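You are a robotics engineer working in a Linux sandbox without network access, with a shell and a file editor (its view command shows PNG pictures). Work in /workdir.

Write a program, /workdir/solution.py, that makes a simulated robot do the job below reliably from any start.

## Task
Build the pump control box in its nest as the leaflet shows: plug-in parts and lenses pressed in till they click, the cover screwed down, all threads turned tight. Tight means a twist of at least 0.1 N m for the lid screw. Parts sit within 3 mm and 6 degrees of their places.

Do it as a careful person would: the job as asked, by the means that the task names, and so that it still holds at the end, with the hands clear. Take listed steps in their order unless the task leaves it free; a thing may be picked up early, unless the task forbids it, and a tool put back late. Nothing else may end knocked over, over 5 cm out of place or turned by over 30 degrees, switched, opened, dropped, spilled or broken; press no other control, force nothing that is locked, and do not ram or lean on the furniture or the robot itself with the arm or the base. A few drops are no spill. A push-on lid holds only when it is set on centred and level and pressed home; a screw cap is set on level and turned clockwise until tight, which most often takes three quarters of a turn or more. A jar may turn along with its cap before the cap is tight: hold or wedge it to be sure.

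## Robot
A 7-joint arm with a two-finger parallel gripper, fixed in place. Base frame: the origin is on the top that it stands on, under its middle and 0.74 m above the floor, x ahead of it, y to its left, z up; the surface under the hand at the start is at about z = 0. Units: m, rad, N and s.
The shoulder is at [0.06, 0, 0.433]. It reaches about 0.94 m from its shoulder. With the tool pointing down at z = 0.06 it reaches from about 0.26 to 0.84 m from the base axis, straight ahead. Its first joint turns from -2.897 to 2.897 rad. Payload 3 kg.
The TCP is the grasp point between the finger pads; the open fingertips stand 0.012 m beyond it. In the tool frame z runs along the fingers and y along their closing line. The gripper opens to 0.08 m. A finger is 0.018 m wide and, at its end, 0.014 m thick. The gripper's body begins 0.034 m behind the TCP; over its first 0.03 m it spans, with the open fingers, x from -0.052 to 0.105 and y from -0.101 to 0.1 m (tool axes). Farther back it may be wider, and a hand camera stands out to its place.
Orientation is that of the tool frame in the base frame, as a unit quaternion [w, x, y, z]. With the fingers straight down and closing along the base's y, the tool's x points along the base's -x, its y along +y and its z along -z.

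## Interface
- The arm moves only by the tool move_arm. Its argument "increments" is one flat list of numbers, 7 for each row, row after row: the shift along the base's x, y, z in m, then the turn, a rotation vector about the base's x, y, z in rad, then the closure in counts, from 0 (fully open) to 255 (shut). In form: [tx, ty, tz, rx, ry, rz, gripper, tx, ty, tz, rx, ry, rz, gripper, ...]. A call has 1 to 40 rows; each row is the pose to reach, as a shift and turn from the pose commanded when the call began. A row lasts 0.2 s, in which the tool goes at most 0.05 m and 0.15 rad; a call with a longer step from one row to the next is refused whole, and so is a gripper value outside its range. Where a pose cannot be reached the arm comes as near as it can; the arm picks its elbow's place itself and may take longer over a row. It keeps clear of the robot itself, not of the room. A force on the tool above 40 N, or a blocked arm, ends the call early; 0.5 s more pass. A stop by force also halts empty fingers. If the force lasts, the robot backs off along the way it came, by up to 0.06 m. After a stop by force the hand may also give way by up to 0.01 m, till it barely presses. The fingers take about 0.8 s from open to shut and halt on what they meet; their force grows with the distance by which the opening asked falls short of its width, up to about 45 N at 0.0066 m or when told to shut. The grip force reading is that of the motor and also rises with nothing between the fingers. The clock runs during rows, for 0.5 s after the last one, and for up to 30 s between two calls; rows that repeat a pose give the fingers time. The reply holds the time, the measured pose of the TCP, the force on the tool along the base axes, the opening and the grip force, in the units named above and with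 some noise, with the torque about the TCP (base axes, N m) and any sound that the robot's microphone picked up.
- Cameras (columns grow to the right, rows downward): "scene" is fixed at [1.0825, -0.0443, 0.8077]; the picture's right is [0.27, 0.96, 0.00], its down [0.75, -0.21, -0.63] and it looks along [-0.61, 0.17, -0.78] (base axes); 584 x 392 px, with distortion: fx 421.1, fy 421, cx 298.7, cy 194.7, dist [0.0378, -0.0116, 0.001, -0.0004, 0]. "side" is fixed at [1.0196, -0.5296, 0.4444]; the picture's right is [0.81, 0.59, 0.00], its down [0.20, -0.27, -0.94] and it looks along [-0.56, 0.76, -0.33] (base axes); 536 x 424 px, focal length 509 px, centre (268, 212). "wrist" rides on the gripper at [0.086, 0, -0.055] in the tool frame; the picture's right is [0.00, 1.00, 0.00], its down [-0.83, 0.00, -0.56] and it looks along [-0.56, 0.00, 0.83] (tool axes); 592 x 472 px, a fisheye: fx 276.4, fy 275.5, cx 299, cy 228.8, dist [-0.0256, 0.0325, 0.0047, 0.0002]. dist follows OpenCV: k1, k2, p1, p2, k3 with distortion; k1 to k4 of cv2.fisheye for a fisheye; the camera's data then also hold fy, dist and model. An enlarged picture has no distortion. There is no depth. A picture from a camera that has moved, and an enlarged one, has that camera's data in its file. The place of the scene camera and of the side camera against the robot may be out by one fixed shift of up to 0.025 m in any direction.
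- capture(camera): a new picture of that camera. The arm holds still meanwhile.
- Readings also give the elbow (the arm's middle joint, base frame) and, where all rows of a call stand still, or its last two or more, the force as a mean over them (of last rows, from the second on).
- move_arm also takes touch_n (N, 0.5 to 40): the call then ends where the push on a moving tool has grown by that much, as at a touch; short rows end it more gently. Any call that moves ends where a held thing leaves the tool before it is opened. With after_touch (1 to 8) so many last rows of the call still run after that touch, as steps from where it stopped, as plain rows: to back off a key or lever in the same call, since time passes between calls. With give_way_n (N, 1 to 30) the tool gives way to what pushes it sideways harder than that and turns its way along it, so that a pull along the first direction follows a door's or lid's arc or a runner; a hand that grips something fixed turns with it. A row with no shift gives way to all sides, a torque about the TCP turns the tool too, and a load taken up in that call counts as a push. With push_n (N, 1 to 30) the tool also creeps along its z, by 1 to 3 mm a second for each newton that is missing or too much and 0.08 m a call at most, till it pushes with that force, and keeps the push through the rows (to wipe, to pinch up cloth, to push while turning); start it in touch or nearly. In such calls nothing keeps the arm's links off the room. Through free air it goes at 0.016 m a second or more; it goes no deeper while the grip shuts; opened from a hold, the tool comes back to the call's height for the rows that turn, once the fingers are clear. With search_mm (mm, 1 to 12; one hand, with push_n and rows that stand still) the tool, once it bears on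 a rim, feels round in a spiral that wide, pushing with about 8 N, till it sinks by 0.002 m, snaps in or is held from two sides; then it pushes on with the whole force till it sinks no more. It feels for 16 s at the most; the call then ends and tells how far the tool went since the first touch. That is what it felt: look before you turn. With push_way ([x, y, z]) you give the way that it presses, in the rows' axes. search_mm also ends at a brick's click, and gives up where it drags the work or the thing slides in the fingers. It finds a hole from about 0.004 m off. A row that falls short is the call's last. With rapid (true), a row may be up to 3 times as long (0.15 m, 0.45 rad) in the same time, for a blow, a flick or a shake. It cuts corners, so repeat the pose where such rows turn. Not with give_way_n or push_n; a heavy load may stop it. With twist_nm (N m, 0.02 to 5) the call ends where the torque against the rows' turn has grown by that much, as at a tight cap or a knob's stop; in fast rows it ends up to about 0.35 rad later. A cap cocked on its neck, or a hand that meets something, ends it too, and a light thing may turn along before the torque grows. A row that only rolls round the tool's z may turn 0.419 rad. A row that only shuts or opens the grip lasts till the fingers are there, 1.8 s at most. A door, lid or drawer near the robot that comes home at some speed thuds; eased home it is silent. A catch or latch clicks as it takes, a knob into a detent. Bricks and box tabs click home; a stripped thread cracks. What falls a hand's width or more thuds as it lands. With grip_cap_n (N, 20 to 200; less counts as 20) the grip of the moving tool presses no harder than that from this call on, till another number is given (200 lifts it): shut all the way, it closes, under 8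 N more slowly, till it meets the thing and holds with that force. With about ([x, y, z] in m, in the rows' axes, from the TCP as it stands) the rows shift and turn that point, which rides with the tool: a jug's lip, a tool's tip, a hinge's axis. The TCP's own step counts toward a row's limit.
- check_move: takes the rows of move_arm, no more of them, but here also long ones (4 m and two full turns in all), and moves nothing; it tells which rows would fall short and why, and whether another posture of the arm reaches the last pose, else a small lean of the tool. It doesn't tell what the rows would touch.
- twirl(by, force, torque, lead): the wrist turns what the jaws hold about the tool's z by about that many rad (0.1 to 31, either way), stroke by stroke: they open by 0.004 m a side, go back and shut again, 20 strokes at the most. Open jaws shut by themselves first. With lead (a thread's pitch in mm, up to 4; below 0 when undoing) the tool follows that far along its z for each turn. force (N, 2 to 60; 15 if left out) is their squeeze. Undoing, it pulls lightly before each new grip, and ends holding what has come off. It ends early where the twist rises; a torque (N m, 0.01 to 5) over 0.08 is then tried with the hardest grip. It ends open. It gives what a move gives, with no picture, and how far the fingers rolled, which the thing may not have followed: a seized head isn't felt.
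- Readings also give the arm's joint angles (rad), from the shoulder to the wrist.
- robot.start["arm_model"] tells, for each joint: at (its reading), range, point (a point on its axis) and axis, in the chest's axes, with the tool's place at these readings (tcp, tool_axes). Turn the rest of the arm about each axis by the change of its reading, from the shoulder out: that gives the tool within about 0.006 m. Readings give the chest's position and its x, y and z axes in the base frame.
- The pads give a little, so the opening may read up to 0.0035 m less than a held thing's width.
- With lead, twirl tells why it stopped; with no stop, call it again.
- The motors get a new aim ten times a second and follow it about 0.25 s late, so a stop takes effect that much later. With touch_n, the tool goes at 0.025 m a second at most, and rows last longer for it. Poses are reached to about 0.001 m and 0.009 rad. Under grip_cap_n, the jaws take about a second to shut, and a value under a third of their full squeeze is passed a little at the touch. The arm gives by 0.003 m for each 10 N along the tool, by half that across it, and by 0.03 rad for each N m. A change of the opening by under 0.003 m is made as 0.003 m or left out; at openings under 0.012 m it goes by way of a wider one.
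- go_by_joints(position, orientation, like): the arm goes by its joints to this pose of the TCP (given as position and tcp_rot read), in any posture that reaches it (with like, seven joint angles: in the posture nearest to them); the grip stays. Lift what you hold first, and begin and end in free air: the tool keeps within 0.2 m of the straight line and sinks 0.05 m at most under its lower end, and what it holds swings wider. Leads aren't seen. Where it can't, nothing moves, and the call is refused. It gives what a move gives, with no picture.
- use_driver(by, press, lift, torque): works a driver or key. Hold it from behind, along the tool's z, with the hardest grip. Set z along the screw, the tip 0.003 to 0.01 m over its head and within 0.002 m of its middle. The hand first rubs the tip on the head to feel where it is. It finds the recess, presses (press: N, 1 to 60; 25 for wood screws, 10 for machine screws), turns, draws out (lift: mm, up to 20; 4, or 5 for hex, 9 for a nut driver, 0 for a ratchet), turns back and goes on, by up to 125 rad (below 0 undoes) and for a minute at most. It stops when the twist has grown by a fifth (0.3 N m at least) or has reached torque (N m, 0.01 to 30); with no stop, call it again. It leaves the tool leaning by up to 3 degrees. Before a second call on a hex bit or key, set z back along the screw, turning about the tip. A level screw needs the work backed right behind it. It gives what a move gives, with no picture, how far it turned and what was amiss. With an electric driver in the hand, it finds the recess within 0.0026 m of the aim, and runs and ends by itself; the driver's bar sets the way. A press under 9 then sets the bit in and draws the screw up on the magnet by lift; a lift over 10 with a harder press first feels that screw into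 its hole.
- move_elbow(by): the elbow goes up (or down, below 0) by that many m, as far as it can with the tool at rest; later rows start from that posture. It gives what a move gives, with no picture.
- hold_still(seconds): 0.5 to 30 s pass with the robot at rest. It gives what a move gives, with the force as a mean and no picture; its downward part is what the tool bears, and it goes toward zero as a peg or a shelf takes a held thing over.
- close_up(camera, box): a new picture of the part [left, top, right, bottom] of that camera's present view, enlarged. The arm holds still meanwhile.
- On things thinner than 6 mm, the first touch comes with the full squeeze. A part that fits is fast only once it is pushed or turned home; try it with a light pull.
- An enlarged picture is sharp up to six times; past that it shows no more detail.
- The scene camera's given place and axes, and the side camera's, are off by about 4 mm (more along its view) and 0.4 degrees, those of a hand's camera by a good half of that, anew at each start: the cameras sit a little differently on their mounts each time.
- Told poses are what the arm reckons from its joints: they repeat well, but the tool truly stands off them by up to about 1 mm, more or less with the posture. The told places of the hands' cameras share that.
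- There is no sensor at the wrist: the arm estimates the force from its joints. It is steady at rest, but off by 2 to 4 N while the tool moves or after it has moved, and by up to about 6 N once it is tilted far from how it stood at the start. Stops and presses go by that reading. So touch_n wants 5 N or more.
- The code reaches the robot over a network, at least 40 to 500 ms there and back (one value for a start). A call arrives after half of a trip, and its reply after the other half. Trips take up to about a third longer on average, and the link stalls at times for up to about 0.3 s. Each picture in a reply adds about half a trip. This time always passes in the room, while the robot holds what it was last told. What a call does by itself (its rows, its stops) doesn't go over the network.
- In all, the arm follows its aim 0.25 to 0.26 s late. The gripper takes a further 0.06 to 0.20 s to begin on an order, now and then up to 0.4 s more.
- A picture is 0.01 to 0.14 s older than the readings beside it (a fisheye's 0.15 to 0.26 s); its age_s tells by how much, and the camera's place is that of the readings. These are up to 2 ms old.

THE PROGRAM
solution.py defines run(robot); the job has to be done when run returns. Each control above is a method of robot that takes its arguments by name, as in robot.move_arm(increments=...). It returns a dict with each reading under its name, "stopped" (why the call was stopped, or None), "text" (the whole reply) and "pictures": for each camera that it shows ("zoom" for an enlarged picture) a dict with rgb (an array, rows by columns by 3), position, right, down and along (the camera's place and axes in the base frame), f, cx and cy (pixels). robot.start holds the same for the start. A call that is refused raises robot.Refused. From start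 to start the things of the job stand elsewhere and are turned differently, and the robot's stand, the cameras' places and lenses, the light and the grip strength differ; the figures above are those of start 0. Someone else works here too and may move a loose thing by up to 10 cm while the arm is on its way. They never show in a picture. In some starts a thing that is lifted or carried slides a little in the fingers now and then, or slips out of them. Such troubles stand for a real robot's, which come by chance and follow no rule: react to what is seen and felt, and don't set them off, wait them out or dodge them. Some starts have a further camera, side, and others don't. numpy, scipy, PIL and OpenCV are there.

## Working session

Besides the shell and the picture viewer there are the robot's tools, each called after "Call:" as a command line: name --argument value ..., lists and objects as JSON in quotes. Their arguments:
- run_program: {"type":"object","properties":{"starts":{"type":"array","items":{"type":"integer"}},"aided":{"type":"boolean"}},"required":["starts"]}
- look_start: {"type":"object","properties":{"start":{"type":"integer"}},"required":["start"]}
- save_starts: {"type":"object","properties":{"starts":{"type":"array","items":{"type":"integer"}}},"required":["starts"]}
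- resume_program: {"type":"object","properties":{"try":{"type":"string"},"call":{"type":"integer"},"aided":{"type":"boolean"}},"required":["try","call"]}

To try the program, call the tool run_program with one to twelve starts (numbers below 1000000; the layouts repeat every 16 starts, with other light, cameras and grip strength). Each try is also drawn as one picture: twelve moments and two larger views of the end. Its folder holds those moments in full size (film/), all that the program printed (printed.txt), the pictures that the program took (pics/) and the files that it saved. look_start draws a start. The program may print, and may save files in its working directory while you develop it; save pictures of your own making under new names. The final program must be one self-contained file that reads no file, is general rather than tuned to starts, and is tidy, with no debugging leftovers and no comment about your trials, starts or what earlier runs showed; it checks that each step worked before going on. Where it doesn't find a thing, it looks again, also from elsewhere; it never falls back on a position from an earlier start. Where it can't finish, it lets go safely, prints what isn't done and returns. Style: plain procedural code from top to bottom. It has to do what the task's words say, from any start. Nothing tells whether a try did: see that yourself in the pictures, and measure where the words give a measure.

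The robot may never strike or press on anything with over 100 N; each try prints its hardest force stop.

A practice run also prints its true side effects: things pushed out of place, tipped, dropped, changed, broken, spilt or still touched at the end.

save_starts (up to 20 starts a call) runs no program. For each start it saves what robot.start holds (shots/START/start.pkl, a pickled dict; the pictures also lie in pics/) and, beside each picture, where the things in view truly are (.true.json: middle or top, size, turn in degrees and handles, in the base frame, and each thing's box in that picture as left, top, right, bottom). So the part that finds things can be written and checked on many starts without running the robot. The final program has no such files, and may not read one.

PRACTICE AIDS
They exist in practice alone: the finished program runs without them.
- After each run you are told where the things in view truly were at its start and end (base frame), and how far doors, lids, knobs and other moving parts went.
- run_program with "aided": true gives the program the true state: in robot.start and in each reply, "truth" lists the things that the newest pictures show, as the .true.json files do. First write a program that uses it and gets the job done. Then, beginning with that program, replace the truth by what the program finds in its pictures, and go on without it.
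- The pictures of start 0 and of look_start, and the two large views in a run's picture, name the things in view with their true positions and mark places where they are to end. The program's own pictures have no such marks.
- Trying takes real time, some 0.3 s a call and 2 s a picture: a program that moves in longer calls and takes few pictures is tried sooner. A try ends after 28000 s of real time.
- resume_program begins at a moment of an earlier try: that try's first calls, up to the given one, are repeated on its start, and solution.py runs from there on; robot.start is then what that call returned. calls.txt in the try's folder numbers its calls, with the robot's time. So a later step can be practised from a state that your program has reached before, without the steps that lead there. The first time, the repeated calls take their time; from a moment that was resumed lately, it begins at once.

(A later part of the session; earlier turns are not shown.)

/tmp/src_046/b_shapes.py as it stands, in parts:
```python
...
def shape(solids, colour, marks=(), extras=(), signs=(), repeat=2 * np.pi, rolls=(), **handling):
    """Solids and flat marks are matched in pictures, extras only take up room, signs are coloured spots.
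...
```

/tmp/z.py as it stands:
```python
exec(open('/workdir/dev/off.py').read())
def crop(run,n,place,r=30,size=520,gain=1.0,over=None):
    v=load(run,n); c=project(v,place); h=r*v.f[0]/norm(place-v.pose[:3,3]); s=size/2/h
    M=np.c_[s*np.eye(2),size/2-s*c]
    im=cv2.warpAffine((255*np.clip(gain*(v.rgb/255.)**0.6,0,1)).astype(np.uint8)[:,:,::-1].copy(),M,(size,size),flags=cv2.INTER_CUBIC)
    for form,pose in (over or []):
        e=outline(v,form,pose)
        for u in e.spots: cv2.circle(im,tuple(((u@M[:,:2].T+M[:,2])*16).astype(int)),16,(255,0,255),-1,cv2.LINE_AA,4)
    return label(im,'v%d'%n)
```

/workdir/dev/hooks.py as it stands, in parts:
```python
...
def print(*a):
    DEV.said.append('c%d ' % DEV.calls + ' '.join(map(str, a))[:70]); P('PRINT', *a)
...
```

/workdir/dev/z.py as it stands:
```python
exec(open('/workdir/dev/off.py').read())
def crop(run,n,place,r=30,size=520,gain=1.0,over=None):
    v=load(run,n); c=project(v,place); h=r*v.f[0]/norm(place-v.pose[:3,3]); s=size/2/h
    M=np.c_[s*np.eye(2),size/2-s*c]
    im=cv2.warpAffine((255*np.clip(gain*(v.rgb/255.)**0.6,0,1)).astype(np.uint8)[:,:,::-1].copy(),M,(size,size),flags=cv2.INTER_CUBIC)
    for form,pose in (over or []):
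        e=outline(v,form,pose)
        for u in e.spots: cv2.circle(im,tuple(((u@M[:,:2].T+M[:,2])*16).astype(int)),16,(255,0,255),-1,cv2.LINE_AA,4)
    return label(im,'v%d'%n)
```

```bash
cd /workdir && cat src/b_shapes.py; ls runs/046_start105 | head -30; sh dev/lg.sh 046_start105 270 315 w
```

```text
# ---------------------------------------------------------------- shapes

def block(x, y, low, high, length, width, corner=0.0, edge=0.0, foot=None):
    """An upright block: its middle, its half sizes, the radius of its corners, of its upper and of its lower edges."""
    return [x, y, (low + high) / 2, length / 2, width / 2, (high - low) / 2, max(corner, edge), edge,
            edge if foot is None else foot]


def drum(x, y, low, high, diameter, edge=0.0, foot=None):
    return block(x, y, low, high, diameter, diameter, diameter / 2, edge, foot)


def girdle(half_x, half_y, corner, spacing):
    """Points round a rounded rectangle, and the outward direction at each."""
    a, b = half_x - corner, half_y - corner
    ends = np.cumsum([0, 2 * b, np.pi / 2 * corner, 2 * a, np.pi / 2 * corner])
    count = max(4, int(ends[-1] / spacing))
    along = (np.arange(count) + 0.5) / count * ends[-1]
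    turn = np.interp(along, ends, np.array([0, 0, 1, 1, 2]) * np.pi / 2)
    out = np.c_[np.cos(turn), np.sin(turn), 0 * turn]
    points = corner * out + np.c_[np.interp(along, ends, [a, a, a, -a, -a]),
                                  np.interp(along, ends, [-b, b, b, b, b]), 0 * turn]
    return np.r_[points, -points], np.r_[out, -out]


def edges_of(solid, owner, spacing):
    """Rows of: point on the core, normals of the two faces that meet there, direction, radius, owner."""
    middle, (hx, hy, hz, corner, edge, foot), rows = np.array(solid[:3]), solid[3:], []
    for up, radius in ((-1, foot), (1, edge)):
        step = min(spacing, (hx + hy) / 3) * (1 - radius / max(hx, hy))
        ring = zip(*girdle(hx - radius, hy - radius, corner - radius, step))
        if hz == 0:
            return [[*(middle + p), *Z, *-Z, *np.cross(Z, out), 0, -1] for p, out in ring]
        rows += [[*(middle + p + up * (hz - radius) * Z), *(up * Z), *out, *np.cross(Z, out), radius, owner] for p, out in ring]
    heights = np.arange(foot - hz + min(spacing / 2, hz - edge), hz - edge, spacing)
    return rows + [[*(middle + [i * (hx - corner), j * (hy - corner), z]), *(i * X), *(j * Y), *Z, corner, owner]
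                   for i in (-1, 1) for j in (-1, 1) for z in heights]


def skin_of(solids, spacing):
    """Points on the sides and the underside of solids."""
    points = []
    for solid in solids:
        ring = girdle(solid[3], solid[4], solid[6], spacing)[0]
        heights = np.linspace(-solid[5], solid[5], 2 + int(2 * solid[5] / spacing))
        points += [ring + solid[:3] + z * Z for z in heights] + [ring / 2 + solid[:3] - solid[5] * Z]
    return np.vstack(points)


def shape(solids, colour, marks=(), extras=(), signs=(), repeat=2 * np.pi, rolls=(), **handling):
    """Solids and flat marks are matched in pictures, extras only take up room, signs are coloured spots.

    repeat is the turn after which it looks the same; rolls are the turns that lay it down;
    most_tilt bounds its tilt after a fall, and likeness is how well its outline must match then;
    patch is the least area of its colour, which may have gaps of some width.
    handling: the solid to take it by, how far the fingers may overlap that and how hard they
    may squeeze, the depth of its seat, how far the hand may lean there, the push that it takes, and whether it clicks.
    """
    solids = np.array(solids, float)
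    low, high = (solids[:, :3] - solids[:, 3:6]).min(0), (solids[:, :3] + solids[:, 3:6]).max(0)
    radius, middle = norm(high - low) / 2, (low + high) / 2
    edges = [row for owner, solid in enumerate([*solids, *marks]) for row in edges_of(solid, owner, radius / 16)]
    skin = skin_of(solids, radius / 10)
    rests = [frame(-(R @ middle) * [1, 1, 0] - (skin @ R[2]).min() * Z, R)
             for R in map(rot, np.radians([(0, 0, 0), *rolls]))]
    return SimpleNamespace(solids=np.array([*solids, *extras], float), matched=len(solids), edges=np.array(edges),
                           skin=skin, size=high - low, middle=middle, radius=radius, colour=colour,
                           signs=signs or [(colour, middle + 0.7 * (skin[::7] - middle))], repeat=repeat, rests=rests,
                           **{"patch": 0.15 * radius ** 2, "gaps": 0.3 * radius, "handle": 0, "clicks": False,
                              "squeeze": 200, "lean": 0.02, "push": 14, "most_tilt": 0.7 if radius > 50 else np.pi,
                              "likeness": 0.55, **handling})


def plug(length, width, height, colour):
    return shape([block(0, 0, 8, height, length, width, edge=1.0), block(0, 0, 0, 8, length - 3, width - 3)], colour,
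                 repeat=np.pi, rolls=[(90, 0, 0), (0, 90, 0), (180, 0, 0)], overlaps=(14, 10, 7, 5), entry=9, lean=0.62,
                 push=32, clicks=True)


def lens(colour):
    return shape([drum(0, 0, 6, 20, 16.4, edge=6.2, foot=0), drum(0, 0, 0, 6, 11.1, foot=1.3)], colour,
                 repeat=0, rolls=[(90, 0, 0), (180, 0, 0)], overlaps=(12.2,), entry=6, push=32, clicks=True)


def streak(x0, x1, y, z):
    return np.linspace((x0, y, z), (x1, y, z), 9)


SHAPES = {
    "mains plug": plug(26, 12, 25, "orange"),
    "motor plug": plug(33, 12, 25, "green"),
    "sensor plug": plug(19, 12, 25, "grey"),
    "fuse": plug(28, 10, 24, "red"),
    "module": plug(35, 8, 32, "yellow"),
    "relay": plug(29, 17, 36, "blue"),
    "capacitor": shape([drum(0, 0, 8, 43, 28, edge=1.0), drum(0, 0, 0, 8, 23)], "grey",
                       repeat=0, rolls=[(90, 0, 0), (180, 0, 0)], overlaps=(14, 10, 7), entry=9, push=32, clicks=True),
    "grommet": shape([block(0, 0, 0, 18, 20.5, 10.9), *(block(0, y, 0, 18, 26, 3.55) for y in (-3.73, 3.73))], "black",
                     repeat=np.pi, rolls=[(90, 0, 0), (0, 90, 0)], overlaps=(12, 8, 5), squeeze=20, entry=18, lean=0.36,
                     most_tilt=1.6),
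    "green lens": lens("green"),
    "red lens": lens("red"),
    "screw": shape([drum(0, 0, 19.8, 24, 10.8, edge=2.6, foot=0.4), drum(0, 0, 0, 19.8, 5.5, foot=1.8)], "grey",
                   repeat=0, rolls=[(81.5, 0, 0), (180, 0, 0)], overlaps=(3.6,), entry=16, push=6, lean=1.1, likeness=0.45),
}

THREAD = 4      # how far a screw goes down on its thread

SOCKETS = [("relay", 46, 34), ("capacitor", -46, 32), ("module", 0, 36), ("fuse", -46, -4), ("fuse", 46, -4),
           ("sensor plug", 46, -40), ("motor plug", 0, -40), ("mains plug", -46, -40)]

SHAPES["board"] = shape(
    [block(0, 0, 0, 2, 150, 114, corner=3), block(0, -4, 2, 28, 28, 20),
     *(block(x, y, 2, 11, *(SHAPES[kind].size[:2] + 2.6), corner=15.3 * (kind == "capacitor")) for kind, x, y in SOCKETS)],
    "green", marks=[drum(x, y, 2, 2, 6) for x in (-68, 68) for y in (-50, 50)],
    signs=[("green", np.r_[streak(-60, 60, 53, 2), streak(-60, 60, -53, 2), streak(-70, 70, 14, 2)]),
           ("yellow", np.r_[streak(-16, 16, 31.7, 10), streak(-16, 16, 40.3, 10)])],
    handle=1, overlaps=(14, 10), entry=8, lean=0.36)

SHAPES["cover"] = shape(
    [block(0, 0, 0, 42, 200, 152, corner=5, edge=2), block(0, 0, 42, 58, 82, 37, edge=2)], "teal",
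    marks=[*(drum(x, 0, 42, 42, 6.4) for x in (-86, 86)), *(drum(x, -48, 42, 42, 12) for x in (-26, 26)),
           block(0, 50, 42, 42, 36.6, 14)],
    signs=[("teal", np.r_[streak(-80, 80, 30, 42), streak(-80, 80, -30, 42)]),
           ("teal", np.r_[streak(-16, 16, -45, 42), streak(-16, 16, -55, 42)]),
           ("lemon", np.r_[streak(-16, 16, 45, 42), streak(-16, 16, 55, 42)])],
    patch=8000, gaps=6, handle=1, overlaps=(13, 10), entry=14, lean=0.36)

SHAPES["base"] = shape(
    [block(0, 0, 10, 14, 200, 152, corner=5), block(0, 74.5, 14, 32, 192, 3),
     *(block(x, 0, 14, 32, 3, 144) for x in (-98.5, 98.5)),
     *(block(x, -74.5, 14, 32, length, 3) for x, length in ((-76.25, 39.5), (-23, 25), (23, 25), (76.25, 39.5))),
     *(drum(x, 0, 14, 70.7, 12) for x in (-86, 86))], "teal",
    marks=[*(drum(x, 0, 70.7, 70.7, 5.2) for x in (-86, 86)),
           *(drum(x, y, 20, 20, 9.8) for x in (-68, 68) for y in (-42, 58))],
    extras=[block(0, 3.3, 0, 10, 242, 186.5), *(block(x, y, 14, 40, 12, 12) for x in (-91, 91) for y in (-67, 67)),
            *(drum(x, y, 10, 16, 13) for x in (-112, 112) for y in (-60, 87)), block(0, 80.5, 10, 18, 160, 8),
            *(block(side * 104.5, 11, 10, 18, 8, 102) for side in (-1, 1)),
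            *(block(side * 82, -80.5, 10, 18, 21, 8) for side in (-1, 1))],
    patch=22000, gaps=6)

SHAPES["strip"] = shape([block(67.5, 0, 0, 8, 167, 32, corner=4), block(112.5, 0, 8, 14, 74, 24, corner=3)], "white",
                        signs=[("green", streak(-3, 3, 0, 18)), ("red", streak(42, 48, 0, 18))], patch=100)
SHAPES["driver"] = shape([block(0, 0, 0, 65, 70, 106)], "black", repeat=np.pi,
                         extras=[drum(0, 0, 65, 125, 36), block(0, 0, 110, 250, 56, 56, corner=12)],
                         signs=[("black", streak(-30, 30, 0, 30)),
                                *(("orange", np.r_[streak(-15, 15, -10, z), streak(-15, 15, 10, z)]) for z in (200, 140))])
SHAPES["leaflet"] = shape([block(0, 0, -1, 0, 422, 303)], "white",
                          signs=[("teal", np.r_[streak(-185, -20, 75, 0), streak(130, 175, -22, 0)]),
                                 ("teal", np.r_[streak(-180, 190, -92, 0), streak(-160, 190, -125, 0)]),
                                 ("grey", np.vstack([streak(-200, 200, y, 0) for y in (-147, -60, 31, 135)]))])
SHAPES["base"].rests = SHAPES["strip"].rests = [np.eye(4)]
SHAPES["leaflet"].rests = [frame(135 * Z, rot(np.radians(60) * X))]

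# The robot's stand, in its base frame, and the wall and cartons at the back of the bench, in the nest's frame.
STAND = np.array([block(-62, 40, 65, 100, 418, 350), block(20, 0, 100, 245, 230, 190, corner=90),
                  drum(60, 0, 100, 520, 120), drum(-200, 150, 0, 900, 120)])
BACKDROP = np.array([block(0, 490, 0, 900, 1400, 100), *(block(x, 400, 0, 120, 220, 110) for x in (-540, 540))])


def hand_solids(opening):
    """What of the hand hides things from its camera, in the tool frame."""
    return np.array([block(0, 0, -110, -31, 30, 204),
                     *(block(0, side * (opening / 2 + 7), -7, 12.5, 19, 14) for side in (-1, 1)),
                     *(block(0, side * (opening / 2 + 16), -35, -7, 24, 30) for side in (-1, 1))])


def depth_in(solids, points):
    """The distance of points from the nearest solid, below zero inside it."""
    q = np.abs(points[:, None] - solids[:, :3]) - solids[:, 3:6]
    flat = q[..., :2] + solids[:, 6:7]
    side = norm(np.maximum(flat, 0), axis=-1) + np.minimum(flat.max(-1), 0) - solids[:, 6]
    return (np.hypot(np.maximum(side, 0), np.maximum(q[..., 2], 0)) + np.minimum(np.maximum(side, q[..., 2]), 0)).min(1)


def blocked(solids, points, eye):
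    """For each point and each solid, whether the solid lies between the point and the eye."""
    half = solids[:, 3:6] + 0.03 - 0.12 * solids[:, 6:7] * [1, 1, 0]
    ray = (eye - points + 1e-9)[:, None]
    middle, spread = (solids[:, :3] - points[:, None]) / ray, half / np.abs(ray)
    return np.maximum((middle - spread).max(-1), 0) < np.minimum((middle + spread).min(-1), 1)
calls.txt
film
film.png
log.txt
m222.pkl
m399.pkl
pics
printed.txt
s056.pkl
s080.pkl
s106.pkl
s132.pkl
s164.pkl
s192.pkl
s243.pkl
s267.pkl
s287.pkl
s313.pkl
s334.pkl
s359.pkl
s380.pkl
s428.pkl
s543.pkl
s659.pkl
s681.pkl
solution.py
trace.txt
v000.pkl
v000.png
v004.pklcut: invalid byte/character position ‘w’
Try 'cut --help' for more information.
```

```bash
cd /workdir && cat src/g_plan.py
```

```text
# ---------------------------------------------------------------- room and reach

def balls_along(profile, half_width):
    """Balls (x, y, z, radius) on a profile of (x, height over the TCP), drawn out along the tool's y."""
    corners = np.array(profile, float)
    line = np.unique(np.vstack([np.linspace(a, b, 2 + int(norm(b - a) / 12)) for a, b in zip(corners, corners[1:])]), axis=0)
    return [(x, y, -height, 2.5) for x, height in line for y in np.linspace(-half_width, half_width, int(half_width / 4.5))]


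BODY = np.array([*balls_along([(-30, 100), (-30, 60), (-21, 44), (-13, 35), (13, 35), (21, 44), (30, 60), (30, 100)], 102),
                 *balls_along([(-53, 85), (-53, 44), (-28, 44)], 18),
                 *balls_along([(30, 75), (80, 47), (107, 63.5), (116, 87)], 20), (0, 0, -150, 62), (0, 0, -215, 62)])
FINGER = np.array([(x, share * np.interp(height, (6.3, 22.7), (14, 25.5)), -height, 0) for x in np.linspace(-9, 9, 5)
                   for height in (-12, -7, -1, 6, 10, 14, 18, 23, 29) for share in (0, 0.5, 1)])
HOVER = 55
PITCHES = np.radians([0, 10, -10, 20, -20, 28, -28, 34, -34, 45, 56])


def room_round(points, radii, skipped):
    """The least distance, up to 30 mm, between balls and what stands about."""
    least = 30.0
    for solids, T in obstacles(*skipped):
        local = apply(inv(T), points)
        low, high = (solids[:, :3] - solids[:, 3:6]).min(0), (solids[:, :3] + solids[:, 3:6]).max(0)
        near = np.maximum(low - local, local - high).max(1) < radii + least
        if near.any():
            least = min(least, (depth_in(solids, local[near]) - radii[near]).min())
    return least


def hand_room(tool, opening, *skipped):
    finger = FINGER + [0, opening / 2, 0, 0]
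    balls = np.r_[BODY, finger, finger * [1, -1, 1, 1]]
    points = apply(tool, balls[:, :3])
    over_bench = (points[:, 2] - balls[:, 3]).min()
    return min(room_round(points, balls[:, 3], skipped), 3 * over_bench)


def load_room(thing, pose):
    return room_round(apply(pose, thing.form.skin), np.zeros(len(thing.form.skin)), [thing])


def strain(tool):
    """Below zero where the arm takes a tool pose with ease, its elbow up."""
    turn = wrist_roll(tool)[0]
    flange = backed(tool, 207)[:3, 3] - cell.shoulder
    out = toward(heading(flange))
    outward, aside = np.arcsin(tool[:3, 2] @ out), np.arcsin(tool[:3, 2] @ np.cross(Z, out))
    far, high = norm(flange[:2]) - 88 * np.cos(outward), flange[2] - 88 * np.sin(outward)
    span = np.hypot(far, high)
    forearm = np.arctan2(far, -high) - np.arccos(min((392.8 ** 2 + span ** 2 - 326.7 ** 2) / (2 * 392.8 * span), 1))
    bend = forearm - outward - 0.212
    return max((span - 706) / 200, (226 - span) / 100, -1.85 - turn, turn - 3.4, -0.48 - bend,
               abs(aside) - 0.3 - 1.2 * max(bend, 0))


def route_to(goal):
    """The corners of the lowest way to a tool pose that is clear, for the hand and for what it holds."""
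    def room(tool):
        load = load_room(cell.held, tool @ cell.grip) if cell.held else 30
        return min(hand_room(tool, max(cell.gap, cell.opening)), load)

    def lifted(tool, height):
        return shifted(tool, max(height - tool[2, 3], 0) * Z)

    def is_clear(tool, need):
        """Near a cramped end of the way less room will do."""
        return room(tool) > min(need, *(spare - 1.5 + 0.2 * apart(tool, end) for end, spare in ends))

    start = cell.aim
    ends = [(start, room(start)), (goal, max(room(goal), 1))]
    ease = max(0.05, strain(start), strain(goal)) + 0.01
    half = glide(start, goal, 10)
    half = half[len(half) // 2]
    detours = [[], *([shifted(half, out * toward(bearing(half[:3, 3])))] for out in (60, -60, 150))]
    exits = [start, shifted(start, 40 * toward(bearing(start[:3, 3])))]
    for need in (15, 5, min(room(start), 1) - 1.5):
        for height, first, detour in itertools.product(range(60, 401, 20), exits, detours):
            corners = [first, *(lifted(T, height) for T in (first, *detour, goal)), goal]
            corners = [B for A, B in zip([start] + corners, corners) if apart(A, B) > 0.01]
            poses = [T for A, B in zip([start] + corners, corners) for T in glide(A, B, 18)]
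            if all(strain(T) < ease for T in poses) and all(is_clear(T, need) for T in poses[2::4] + poses):
                return corners
    raise Setback("there is no clear way for the hand")


def travel(goal, opening=None):
    if opening is not None:
        cell.opening = opening
    for stuck in (False, True):
        if stuck or abs(cell.joints[2]) > 1.5 or abs(cell.joints[4]) > 2:
            untangle()
        with contextlib.suppress(Jam):
            move(*route_to(goal), goal, step=30 if cell.held else 45)
            raise_elbow()
            if 4 < apart(cell.tool, goal) < 25:
                move(goal, goal)
        if apart(cell.tool, goal) < 4:
            return
    raise Setback("the arm does not reach its pose")


def look_at(place, height, facing):
    """Brings the camera to see a place from above, looking about toward facing. Gives whether it could."""
    ring = place + 60 * np.array([toward(angle) for angle in range(6)])
    options = []
    for turn, slant in itertools.product(np.arange(-1.6, 3.3, 0.4), (0.36, 0.6, 0.15)):
        yaw = bearing(place) + turn
        tool = hand(place * [1, 1, 0] + (86 - slant * (height + 55 - place[2])) * toward(yaw) + height * Z, yaw)
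        if strain(tool) < 0 and hand_room(tool, cell.opening) > 15:
            eye = (tool @ cell.mount)[:3, 3]
            hidden = np.any([blocked(solids, apply(inv(T), ring), apply(inv(T), eye)).any(1)
                             for solids, T in obstacles() if solids[:, 2].max() > 90], 0)
            cost = abs(wrap(yaw - facing)) + 3 * abs(slant - 0.36) + 3 * hidden.mean() + 5 * max(strain(tool) + 0.15, 0)
            options.append((cost, len(options), tool))
    if options:
        with contextlib.suppress(Setback):
            travel(min(options)[2])
            return True
    return False


# ---------------------------------------------------------------- choosing a grip

def pad_middle(height, pitch):
    """How far toward the hand from its tip a pitched pad has its middle, at a height over that tip."""
    slope = abs(np.sin(pitch)) + 1e-6
    return np.sign(pitch) * (height * slope + (np.clip(-height / slope, -9, 9) + 9) / 2) / np.cos(pitch)


def shank_up(thing):
    return thing.kind == "screw" and posture(thing.pose) == 2


def closing_lines(thing):
    """The directions in which the fingers can shut on a thing: each with the width, and the points that the pads may touch.

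    A screw is only taken crosswise: by its head, or by its shank when it stands on its head.
    """
    form, up = thing.form, thing.pose[2, :3]
    is_screw = thing.kind == "screw"
    solid = form.solids[1 if shank_up(thing) else form.handle]
    widths = form.size if is_small(thing) and not is_screw else 2 * solid[3:6]
    lines = [(side * axis, widths[k], form.middle * axis + (solid[:3] + solid[3:6] * FINE_LATTICE) * (1 - axis))
             for k, axis in enumerate(np.eye(3)) for side in (-1, 1)]
    if not form.repeat:
        spine = solid[:3] + solid[5] * FINE_LATTICE * Z
        lines[:6 if is_screw else 4] = [(toward(heading(up) + turn), widths[0], spine) for turn in np.arange(24) * np.pi / 12]
    return [line for line in lines if abs(up @ line[0]) < 0.72 and line[1] < 60]


def distrust(thing, tool):
    """The cost of a tool pose for being like those that were tried in vain."""
    return sum(2 / (1 + apart(tool, other) / 10) for other in thing.spoilt)


def grips_for(thing, askew):
    """The ways to take a thing, the best first. Askew, the pads turn it square to themselves as they shut."""
    errors = itertools.product((0, 0.25, -0.25, 0.5, -0.5, 0.7, -0.7), (0, 0.18, -0.18, 0.35, -0.35))
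    shifts = ([(aside, *error) for error in errors for aside in ((0, -8, 8) if any(error) else (-6, 6, -9, 9, -12, 12))] if askew
              else [(aside, 0, 0) for aside in (0, -4, 4, -8, 8)])
    roll_now, rough, grips = wrist_roll(cell.tool)[0], askew or (is_small(thing) and is_perched(thing)), []
    for line, width, face in closing_lines(thing):
        line = thing.pose[:3, :3] @ line
        slope = turned(middle_of(thing), rot(swing(line * [1, 1, 0], line)))
        pose, yaw = inv(slope) @ thing.pose, heading(line) - np.pi / 2
        face, upright = apply(pose, face), posture(pose) == 0
        top, length = face[:, 2].max(), np.ptp(face @ toward(yaw))
        floor = face[:, 2].min() if shank_up(thing) else lowest(thing, pose)
        depths = thing.form.overlaps if upright else np.unique(np.minimum((20, 14, 9, 5), top - floor))[::-1]
        for pitch, depth in itertools.product(PITCHES, depths):
            corner = 9 * abs(np.sin(pitch))
            tips = max(top - depth, floor + 1.6 + corner)
            held = face[face[:, 2] > tips - corner * (not upright) + 0.3]
            if len(held) == 0:
                continue
            touch = held.mean(0)
            for aside, skew, tilt in shifts:
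                if (abs(aside) > 0.31 * length + 4.5 * (not upright) + 6 * (askew and not skew) or width * abs(np.tan(skew)) > length
                        or (tilt and top - tips < 5 + width / 2 * abs(tilt))):
                    continue
                place = touch + (aside - pad_middle(touch[2] - tips, pitch)) * toward(yaw)
                square = backed(hand([*place[:2], tips], yaw, pitch), 12)
                cost = (3 * abs(pitch) + 3 * abs(skew) + 6 * abs(tilt) + 4 * abs(line[2]) + (depths[0] - depth) / 8
                        + abs(aside) / 5 + width / 8)
                tool = slope @ turned(touch, rot(skew * Z) @ rot(tilt * square[:3, 0])) @ square
                if strain(tool) < 0:
                    cost += 8 * max(strain(tool) + 0.08, 0) + 0.15 * abs(wrist_roll(tool)[0] - roll_now) + distrust(thing, tool)
                    grips.append(SimpleNamespace(cost=cost, tool=tool, width=width, depth=depth, hold=inv(square) @ pose,
                                                 span=width + length * abs(skew) + depth * abs(tilt), rough=rough, room={}))
    return sorted(grips, key=lambda grip: grip.cost)


def seatings(thing, grip, host, seats):
    """The ways to put a thing into one of its seats. A screw may be let go a little short of it."""
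    if grip.rough or -grip.hold[2, 2] < np.cos(thing.form.lean):
        return []
    shorts = (0, 4, 8) if thing.kind == "screw" else (0,)
    return [SimpleNamespace(cost=short + 10 * rank, host=host, seat=seat, place=seat @ at(0, 0, 0, turn), short=short)
            for rank, seat in enumerate(seats) for short in shorts
            for turn in np.arange(0, 6.2, thing.form.repeat or np.pi / 12)]


def times_used(thing, spot, reach):
    return sum(norm(spot[:2] - pose[:2, 3]) < reach for pose in thing.stood)


def free_spots(thing):
    """Free places on the bench in front of the nest: first those that are near, new to the thing, and roomy for a leaning hand."""
    def cost(spot):
        cramped = hand_room(hand(spot + 27 * Z, bearing(spot), -0.6), 45, thing) < 10
        return norm(spot - thing.pose[:3, 3]) + 300 * (cramped + times_used(thing, spot, 45))

    spots = apply(cell.base.pose, [(x, y, 0) for x in range(-250, 351, 40) for y in (-150, -195, -240)])
    return sorted((spot for spot in spots if 350 < norm((spot - cell.shoulder)[:2]) < 580
                   and room_round(spot[None] + 10 * Z, np.array([thing.form.radius]), [thing]) > 20), key=cost)


def stagings(thing, hold, spots, wanted):
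    """The ways to set a thing down in the wanted posture, at best handy for the next grip.

    It may be let go on an edge, a spare angle short of that posture, and then tips into it.
    """
    if not is_small(thing):
        places = [shifted(thing.stood[0], far * toward(angle)) for far in (10, 35, 60) for angle in range(6)]
        return [SimpleNamespace(cost=times_used(thing, place[:3, 3], 15), host=None, place=place, short=0) for place in places
                if all(load_room(thing, shifted(place, lift * Z)) > 5 for lift in (3, 30, HOVER, 90))]
    axis, options = hold[:3, 2 if abs(hold[1, 2]) < 0.7 else 0], []
    most_spare = 0.9 if thing.kind == "screw" else 0.6 if wanted else 0.2
    for quarter, spare in itertools.product(range(4), (0, 0.1, 0.2, 0.4, 0.6, 0.9)):
        level = wrap(quarter * np.pi / 2 - np.arctan2(axis[0], axis[2]))
        rest, pitch = hand(np.zeros(3), 0, level) @ hold, level - spare * np.sign(level)
        foot = abs(rest[0, :3]) @ (thing.form.size - 3) / (abs(rest[2, :3]) @ thing.form.size)
        if abs(pitch) > 1.1 or posture(rest) != wanted or spare > min(0.55 * foot, most_spare):
            continue
        for turn in np.arange(-2, 5) * np.pi / 4:
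            pose = hand(np.zeros(3), turn, pitch) @ hold
            pose = shifted(pose, -apply(pose, thing.form.middle) * [1, 1, 0] - lowest(thing, pose) * Z)
            handy = (True, toward(-turn) @ rest[:3, 2] > 0.9, abs(np.sin(turn)) < 0.1)[wanted]
            options += [SimpleNamespace(cost=rank + 30 * spare + 30 * (not handy), host=None, short=0,
                                        place=at(*spot, bearing(spot)) @ pose) for rank, spot in enumerate(spots[:6])]
    return options


def release_width(width):
    return max(width + 3.3, 12.5)


def end_pose(way, hold, lift=0.0):
    """The tool pose that holds a thing lift mm over its place."""
    place = way.place if way.host is None else way.host.pose @ way.place
    return shifted(place, lift * Z) @ inv(hold)


def best_way(thing, grip, ways, need):
    """Of the ways to put a thing, the cheapest that is within reach and leaves the fingers room to open."""
    ends = [(way, end_pose(way, grip.hold, way.short)) for way in ways]
    turn = wrist_roll(grip.tool)[0]
    for way, tool in sorted(ends, key=lambda end: end[0].cost + abs(wrist_roll(end[1])[0] - turn)):
        if strain(tool) < 0 and all(hand_room(T, release_width(grip.width), thing) > need for T in
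                                    (tool, backed(tool, 12), backed(tool, 30), backed(tool, HOVER), shifted(tool, 25 * Z))):
            return way
    return None


def has_room(thing, grip, need):
    """Whether the open fingers can come down round a thing, and lift it, with need mm to spare."""
    if need not in grip.room:
        grip.room[need] = (
            all(hand_room(backed(grip.tool, back), grip.span + 2 * need + 4, thing) > need for back in (0, 12, 30, HOVER))
            and all(load_room(thing, backed(grip.tool, back) @ grip.hold) > 1 for back in (20, 38, HOVER))
            and strain(backed(grip.tool, HOVER)) < 0)
    return grip.room[need]


def choose_grip(thing, host, seats):
    """A grip with room for the fingers, and where it takes the thing: to a seat if it can, else to a handier place."""
    spots, now = free_spots(thing), posture(thing.pose)
    postures = [1] if thing.kind == "screw" else [wanted for wanted in (now - 1, now, now + 1) if 0 <= wanted <= 2 and is_small(thing)]
    for askew in (False, True) if is_small(thing) else (False,):
        grips = grips_for(thing, askew)
        for wanted, need in itertools.product((None, *postures), (4, 2, 0.6)):
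            useful = (grip for grip in grips if wanted is not None or seatings(thing, grip, host, seats))
            for grip in itertools.islice((grip for grip in useful if has_room(thing, grip, max(need, 1.5))), 300):
                ways = seatings(thing, grip, host, seats) if wanted is None else stagings(thing, grip.hold, spots, wanted)
                way = best_way(thing, grip, ways, need)
                if way:
                    grip.opening = grip.span + 2 * max(need, 1.5) + 4
                    return grip, way
    return None, None
```

```bash
cd /workdir && cat dev/lg.sh; cat dev/tr.sh; sh dev/lg.sh 046_start105 262 315; sh dev/lg.sh 046_start97 262 312; ls runs/046_start105/pics | sed -n 1,200p | tr '\n' ' '; cat dev/m.py
```

```text
# lg.sh run_dir_glob from_call to_call [width]
awk -v a=$2 -v b=$3 '{c=substr($2,2)+0; if (c>=a && c<=b) print}' /workdir/runs/$1/log.txt | sed 's/(the readings are.*stop)//; s/; the commanded pose[^[]* \(snap\|thud\|click\)/ \1/; s/; the commanded pose[^[]*/ /; s/askew False //; s/final True short 0//; s/the force on the tool changed by as much as was asked/TOUCH/; s/the force on the tool passed its limit/LIMIT/; s/stopped in row/row/; s/^ *[0-9]* //; s/press_with_fingertips/tips/; s/choose_grip/grip/; s/  */ /g' | cut -c1-${4:-170}
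awk -v a=$2 -v b=$3 '{c=substr($1,2)+0; if (c>=a && c<=b) print}' /workdir/runs/$1/trace.txt | cut -c1-${4:-210}
c262 bear 32 5 [452.3 310.1 52. ] F [ 2. -1.1 15.1]
c266 feel_in True proud -0.6 
c268 ==== fuse real 498
c268 grip fuse at [722.7 134. 0. 155.4] yaw -25 pitch 0 side 0 w 10 d 10 open 22 P0>0 
c271 grip fuse at [722.5 134.1 0. 155.8] yaw -24 pitch 0 side 0 w 10 d 10 open 22 P0>0 
c275 take gap 9.3 
c278 check_grip v277 kept 0.84 slid 0.84 [-0.3 0. -0. ] [-0. -0. 0.]
c278 fit line_up board v277 0.88/0.50 [-1.2 -0.4 0. 0. 0. 0.2]
c281 press 6 [497.1 270. 53.5] F [ 2. -1.4 6.1] 
c283 >> None snap [497. 269.8 48.2] gap 9.3 [ 0.6 -2.1 12.1]
c284 bear 32 3 [497. 269.8 48.2] F [-0.4 -2.7 14.9]
c286 feel_in True proud -0.4 
c288 ==== fuse real 537
c288 grip fuse at [847.7 185.4 0. 18. ] yaw 18 pitch -20 side 0 w 10 d 7 open 17 P0>0 (1.8s)
c298 grip fuse at [846.8 185.5 0. 18.2] yaw 18 pitch -20 side 0 w 10 d 7 open 17 P0>0 (2.0s)
c302 take gap 9.3 (4.9s)
c305 check_grip v304 kept 0.70 slid 0.80 [-0.3 0.2 0.1] [-0. 0. 0.]
c305 fit line_up board v304 0.87/0.68 [-0.1 0.6 0. 0. 0. -0. ]
c308 press 6 [394. 270.2 55.4] F [ 0.1 -2.3 5.5] 
c310 >> None snap [394.2 269.9 50.9] gap 9.3 [ 1.1 -4.4 14.1]
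c310 bear 32 2 [394.2 269.9 50.9] F [ 1.1 -4.4 14.1]
c312 feel_in True proud 0.6 
c313 >> None pop [393.3 268.9 51.2] gap 12.8 [-0.6 -4.6 5.3]
c314 ==== sensor plug real 608
c314 grip sensor plug at [741.4 265.1 0. 177.6] yaw -2 pitch 0 side 0 w 12 d 5 open 24 P0>0 
c269 grip fuse at [ 708.1 -451.1 0. 121.3] yaw -44 pitch -20 side 0 w 10 d 14 open 29 askew True final False short 0 P0>0 (2.4s)
c273 take gap 9.5 (5.4s)
c281 scan v280 fuse[ 441 -407 0 133] (2.0s)
c293 fit likely_near fuse v280 0.73/1.00 [-0.1 -0.9 1.2 -1. -0. -0.1]
c293 fit likely_near fuse v280 0.00/0.00 [ 0. 0. 0. 0. 0. -0.]
c293 fit flat_on fuse v280 0.72/1.00 [ 0. 0.1 0.1 0. -0. 0. ]
c293 fit flat_on fuse v280 0.60/1.00 [ 0.1 0.1 0. -0. 0. -0.2]
c293 make_out fuse [280, 283, 287, 292] at [ 442. -406. 0.] [ 441.1 -407.2 12. ] P0 tilt 0 0.60/1.00 true [] (15s)
c293 grip fuse at [ 441.1 -407.2 0. 133. ] yaw -47 pitch 20 side 0 w 10 d 7 open 17 P0>0 (11.8s)
c296 grip fuse at [ 441.1 -407.2 0. 133. ] yaw -47 pitch 20 side 0 w 10 d 7 open 17 P0>0 (11.9s)
c300 take gap 9.1 (23.9s)
c303 check_grip v302 kept 0.69 slid 0.78 [ 0.1 -0.2 0. ] [-0. -0. 0.]
c303 fit line_up board v302 0.80/0.45 [-0.2 -0.5 0. 0. 0. -0.1]
c306 press 6 [ 483.3 -103.5 56.4] F [-0.9 0.7 6.1] 
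c308 >> None snap [ 482.7 -103.3 50.6] gap 9.1 [-1.5 -0.9 10.5]
c309 bear 32 3 [ 482.7 -103.3 50.6] F [-3. -0.3 14.9]
c310 feel_in True proud 0.4 
c311 >> None pop [ 482.3 -103.2 50.2] gap 12.9 [ 0.3 -0.6 3.8]
c312 >> None snap [ 494.7 -116.6 101.5] gap 13.3 [ 2.5 -1.7 0. ]
c312 ==== sensor plug real 688
c312 grip sensor plug at [ 597. -476.5 0. 131.4] yaw -49 pitch 0 side 0 w 12 d 10 open 24 P0>0 
000_scene.json 000_scene.png 000_side.json 000_side.png 000_wrist.json 000_wrist.png 005_wrist.json 005_wrist.png 008_zoom.json 008_zoom.png 012_zoom.json 012_zoom.png 018_zoom.json 018_zoom.png 022_wrist.json 022_wrist.png 026_wrist.json 026_wrist.png 030_wrist.json 030_wrist.png 035_wrist.json 035_wrist.png 039_zoom.json 039_zoom.png 043_zoom.json 043_zoom.png 047_zoom.json 047_zoom.png 053_zoom.json 053_zoom.png 057_zoom.json 057_zoom.png 062_zoom.json 062_zoom.png 067_zoom.json 067_zoom.png 072_zoom.json 072_zoom.png 076_zoom.json 076_zoom.png 079_zoom.json 079_zoom.png 088_zoom.json 088_zoom.png 101_zoom.json 101_zoom.png 105_zoom.json 105_zoom.png 113_zoom.json 113_zoom.png 131_zoom.json 131_zoom.png 137_zoom.json 137_zoom.png 147_zoom.json 147_zoom.png 161_zoom.json 161_zoom.png 165_wrist.json 165_wrist.png 173_wrist.json 173_wrist.png 187_wrist.json 187_wrist.png 200_zoom.json 200_zoom.png 208_zoom.json 208_zoom.png 232_zoom.json 232_zoom.png 236_zoom.json 236_zoom.png 249_zoom.json 249_zoom.png 253_zoom.json 253_zoom.png 256_zoom.json 256_zoom.png 260_zoom.json 260_zoom.png 264_zoom.json 264_zoom.png 271_zoom.json 271_zoom.png 286_zoom.json 286_zoom.png 294_zoom.json 294_zoom.png 312_zoom.json 312_zoom.png 319_zoom.json 319_zoom.png 335_zoom.json 335_zoom.png 341_zoom.json 341_zoom.png 348_zoom.json 348_zoom.png 362_zoom.json 362_zoom.png 369_zoom.json 369_zoom.png 383_zoom.json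 383_zoom.png 390_zoom.json 390_zoom.png 409_zoom.json 409_zoom.png 417_zoom.json 417_zoom.png 438_zoom.json 438_zoom.png 441_zoom.json 441_zoom.png 444_zoom.json 444_zoom.png 448_zoom.json 448_zoom.png 452_wrist.json 452_wrist.png 460_wrist.json 460_wrist.png 469_wrist.json 469_wrist.png 482_zoom.json 482_zoom.png 489_zoom.json 489_zoom.png 498_zoom.json 498_zoom.png 601_zoom.json 601_zoom.png 608_zoom.json 608_zoom.png 617_zoom.json 617_zoom.png 720_zoom.json 720_zoom.png 727_zoom.json 727_zoom.png 743_zoom.json 743_zoom.png 750_zoom.json 750_zoom.png exec(open('/workdir/dev/z.py').read())
def mload(run,n):
    st,ns,k,p,tr=pickle.load(open(f'{rundir(run)}/m{n-1:03d}.pkl','rb'))
    vs=[load(run,i,False) for i in ns]; put(st)
    for v in vs: v.pose=v.told@cell.eye
    return vs,cell.things[k],p,np.array(tr)
def cropv(v,place,r=30,size=300,over=(),gain=1.0):
    c=project(v,place); h=r*v.f[0]/norm(place-v.pose[:3,3]); s=size/2/h
    M=np.c_[s*np.eye(2),size/2-s*c]
    im=cv2.warpAffine((255*np.clip(gain*(v.rgb/255.)**0.7,0,1)).astype(np.uint8)[:,:,::-1].copy(),M,(size,size),flags=cv2.INTER_CUBIC)
    for form,pose in over:
        for u in outline(v,form,pose).spots: cv2.circle(im,tuple(((u@M[:,:2].T+M[:,2])*16).astype(int)),12,(255,0,255),-1,cv2.LINE_AA,4)
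    return label(im,'v%d'%v.n)
```

```bash
cd /workdir && grep -l "pop" runs/*/log.txt runs/*/printed.txt runs/*/calls.txt 2>/dev/null | head -30; sed -n 305,318p runs/046_start105/calls.txt | cut -c1-400
```

```text
runs/038_start47/log.txt
runs/046_start105/log.txt
runs/046_start97/log.txt
305 583.9 s move_arm
306 586.4 s move_arm
307 588.9 s move_arm
308 590.8 s move_arm
309 592.6 s move_arm
310 593.9 s move_arm
311 594.9 s move_arm
312 596.4 s move_arm
313 598.5 s move_arm
314 602.4 s move_arm
315 604.0 s move_elbow
316 605.1 s hold_still
317 605.4 s close_up
318 606.8 s move_arm
```

```bash
cd /workdir && grep -n -B12 -A6 "pop" runs/038_start47/log.txt | cut -c1-200; grep -h "grip .* pitch -\?[1-9]" runs/04[026]*/log.txt | grep "final True" | awk '{print}' | sed 's/.*choose_grip \([a-z ]*\) at.*pitch \(-\?[0-9]*\) side.* d \([0-9]*\) open.*/\1 \2 d\3/' | sort | uniq -c | sort -k2
```

```text
108- 543 c272 bear 32 2 [ 542.1 -161.8   49.1] F [-4.  -0.5 14.2]
109- 546 c274 feel_in proud 0.7 
110- 549 c276 ==== fuse real 704
111- 549 c276 choose_grip fuse at [ 666.6 -505.3    0.   108.4] yaw 108 pitch 20 w 10 d 7 open 17 askew False final True short 0 (3.4s)
112- 557 c279 choose_grip fuse at [ 666.9 -505.4    0.   108.5] yaw 109 pitch 20 w 10 d 7 open 17 askew False final True short 0 (3.3s)
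113- 569 c283 take gap 9.2 (7.3s)
114- 576 c287 check_grip v286 kept 0.64 slid 0.75 [-0.5 -0.2 -0. ] [-0.  0.  0.]
115- 576 c287    fit line_up board v286 0.84/0.55 [ 0.3  0.5  0.   0.   0.  -0. ]
116- 590 c295 press 6 [469.5 -89.1  55.4] F [-1.2  0.8  6.6] 
117- 593 c297    >> None snap [469.8 -89.2  50.5] gap 9.2 [-2.1 -1.1 14.1]
118- 593 c297 bear 32 2 [469.8 -89.2  50.5] F [-2.1 -1.1 14.1]
119- 596 c299 feel_in proud 0.4 
120: 597 c300    >> None pop [469.3 -89.   51. ] gap 12.9 [-1.5 -1.7  3.4]
121- 600 c301 ==== sensor plug real 785
122- 600 c301 choose_grip sensor plug at [ 636.6 -361.7    0.   128.3] yaw 128 pitch 0 w 12 d 10 open 24 askew False final True short 0 
123- 604 c304 choose_grip sensor plug at [ 636.1 -361.3    0.   127.9] yaw 128 pitch 0 w 12 d 10 open 24 askew False final True short 0 
124- 612 c308 take gap 11.2 
125- 617 c311 check_grip v310 kept 0.75 slid 0.89 [-0.8 -0.1  0. ] [-0. -0.  0.]
126- 617 c311    fit line_up board v310 0.84/0.46 [-0.5 -0.1  0.   0.   0.  -0.2]
      8 board 10 d14
      2 cover -10 d10
      2 cover -10 d13
      2 cover 10 d10
      2 cover 10 d13
      8 cover 20 d13
      2 fuse -20 d5
      8 fuse -20 d7
      2 fuse -28 d5
      6 fuse 20 d5
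      5 fuse 20 d7
      4 fuse 28 d10
     26 fuse 28 d7
      4 fuse 34 d5
     22 fuse 34 d7
     22 grommet -10 d12
      6 grommet -20 d8
     38 grommet 10 d12
      1 grommet 10 d5
     24 grommet 20 d8
      1 module 28 d10
      2 module 28 d5
      2 module 34 d5
      4 motor plug 20 d7
      2 screw -20 d6
      3 screw 10 d4
      2 sensor plug -10 d5
      2 sensor plug -10 d7
```

```bash
cd /workdir && python -c "
import cv2, numpy as np
a=[cv2.imread(f'runs/046_start105/pics/{n}_zoom.png') for n in ('319','348','369','390')]
print([x.shape for x in a])
a=[cv2.resize(x,(600,int(600*x.shape[0]/x.shape[1]))) for x in a]
h=min(x.shape[0] for x in a)
cv2.imwrite('pics/m.png',np.vstack([np.hstack([x[:h] for x in a[:2]]),np.hstack([x[:h] for x in a[2:]])]))
"
```

```text
[(592, 592, 3), (592, 592, 3), (592, 592, 3), (592, 592, 3)]
```

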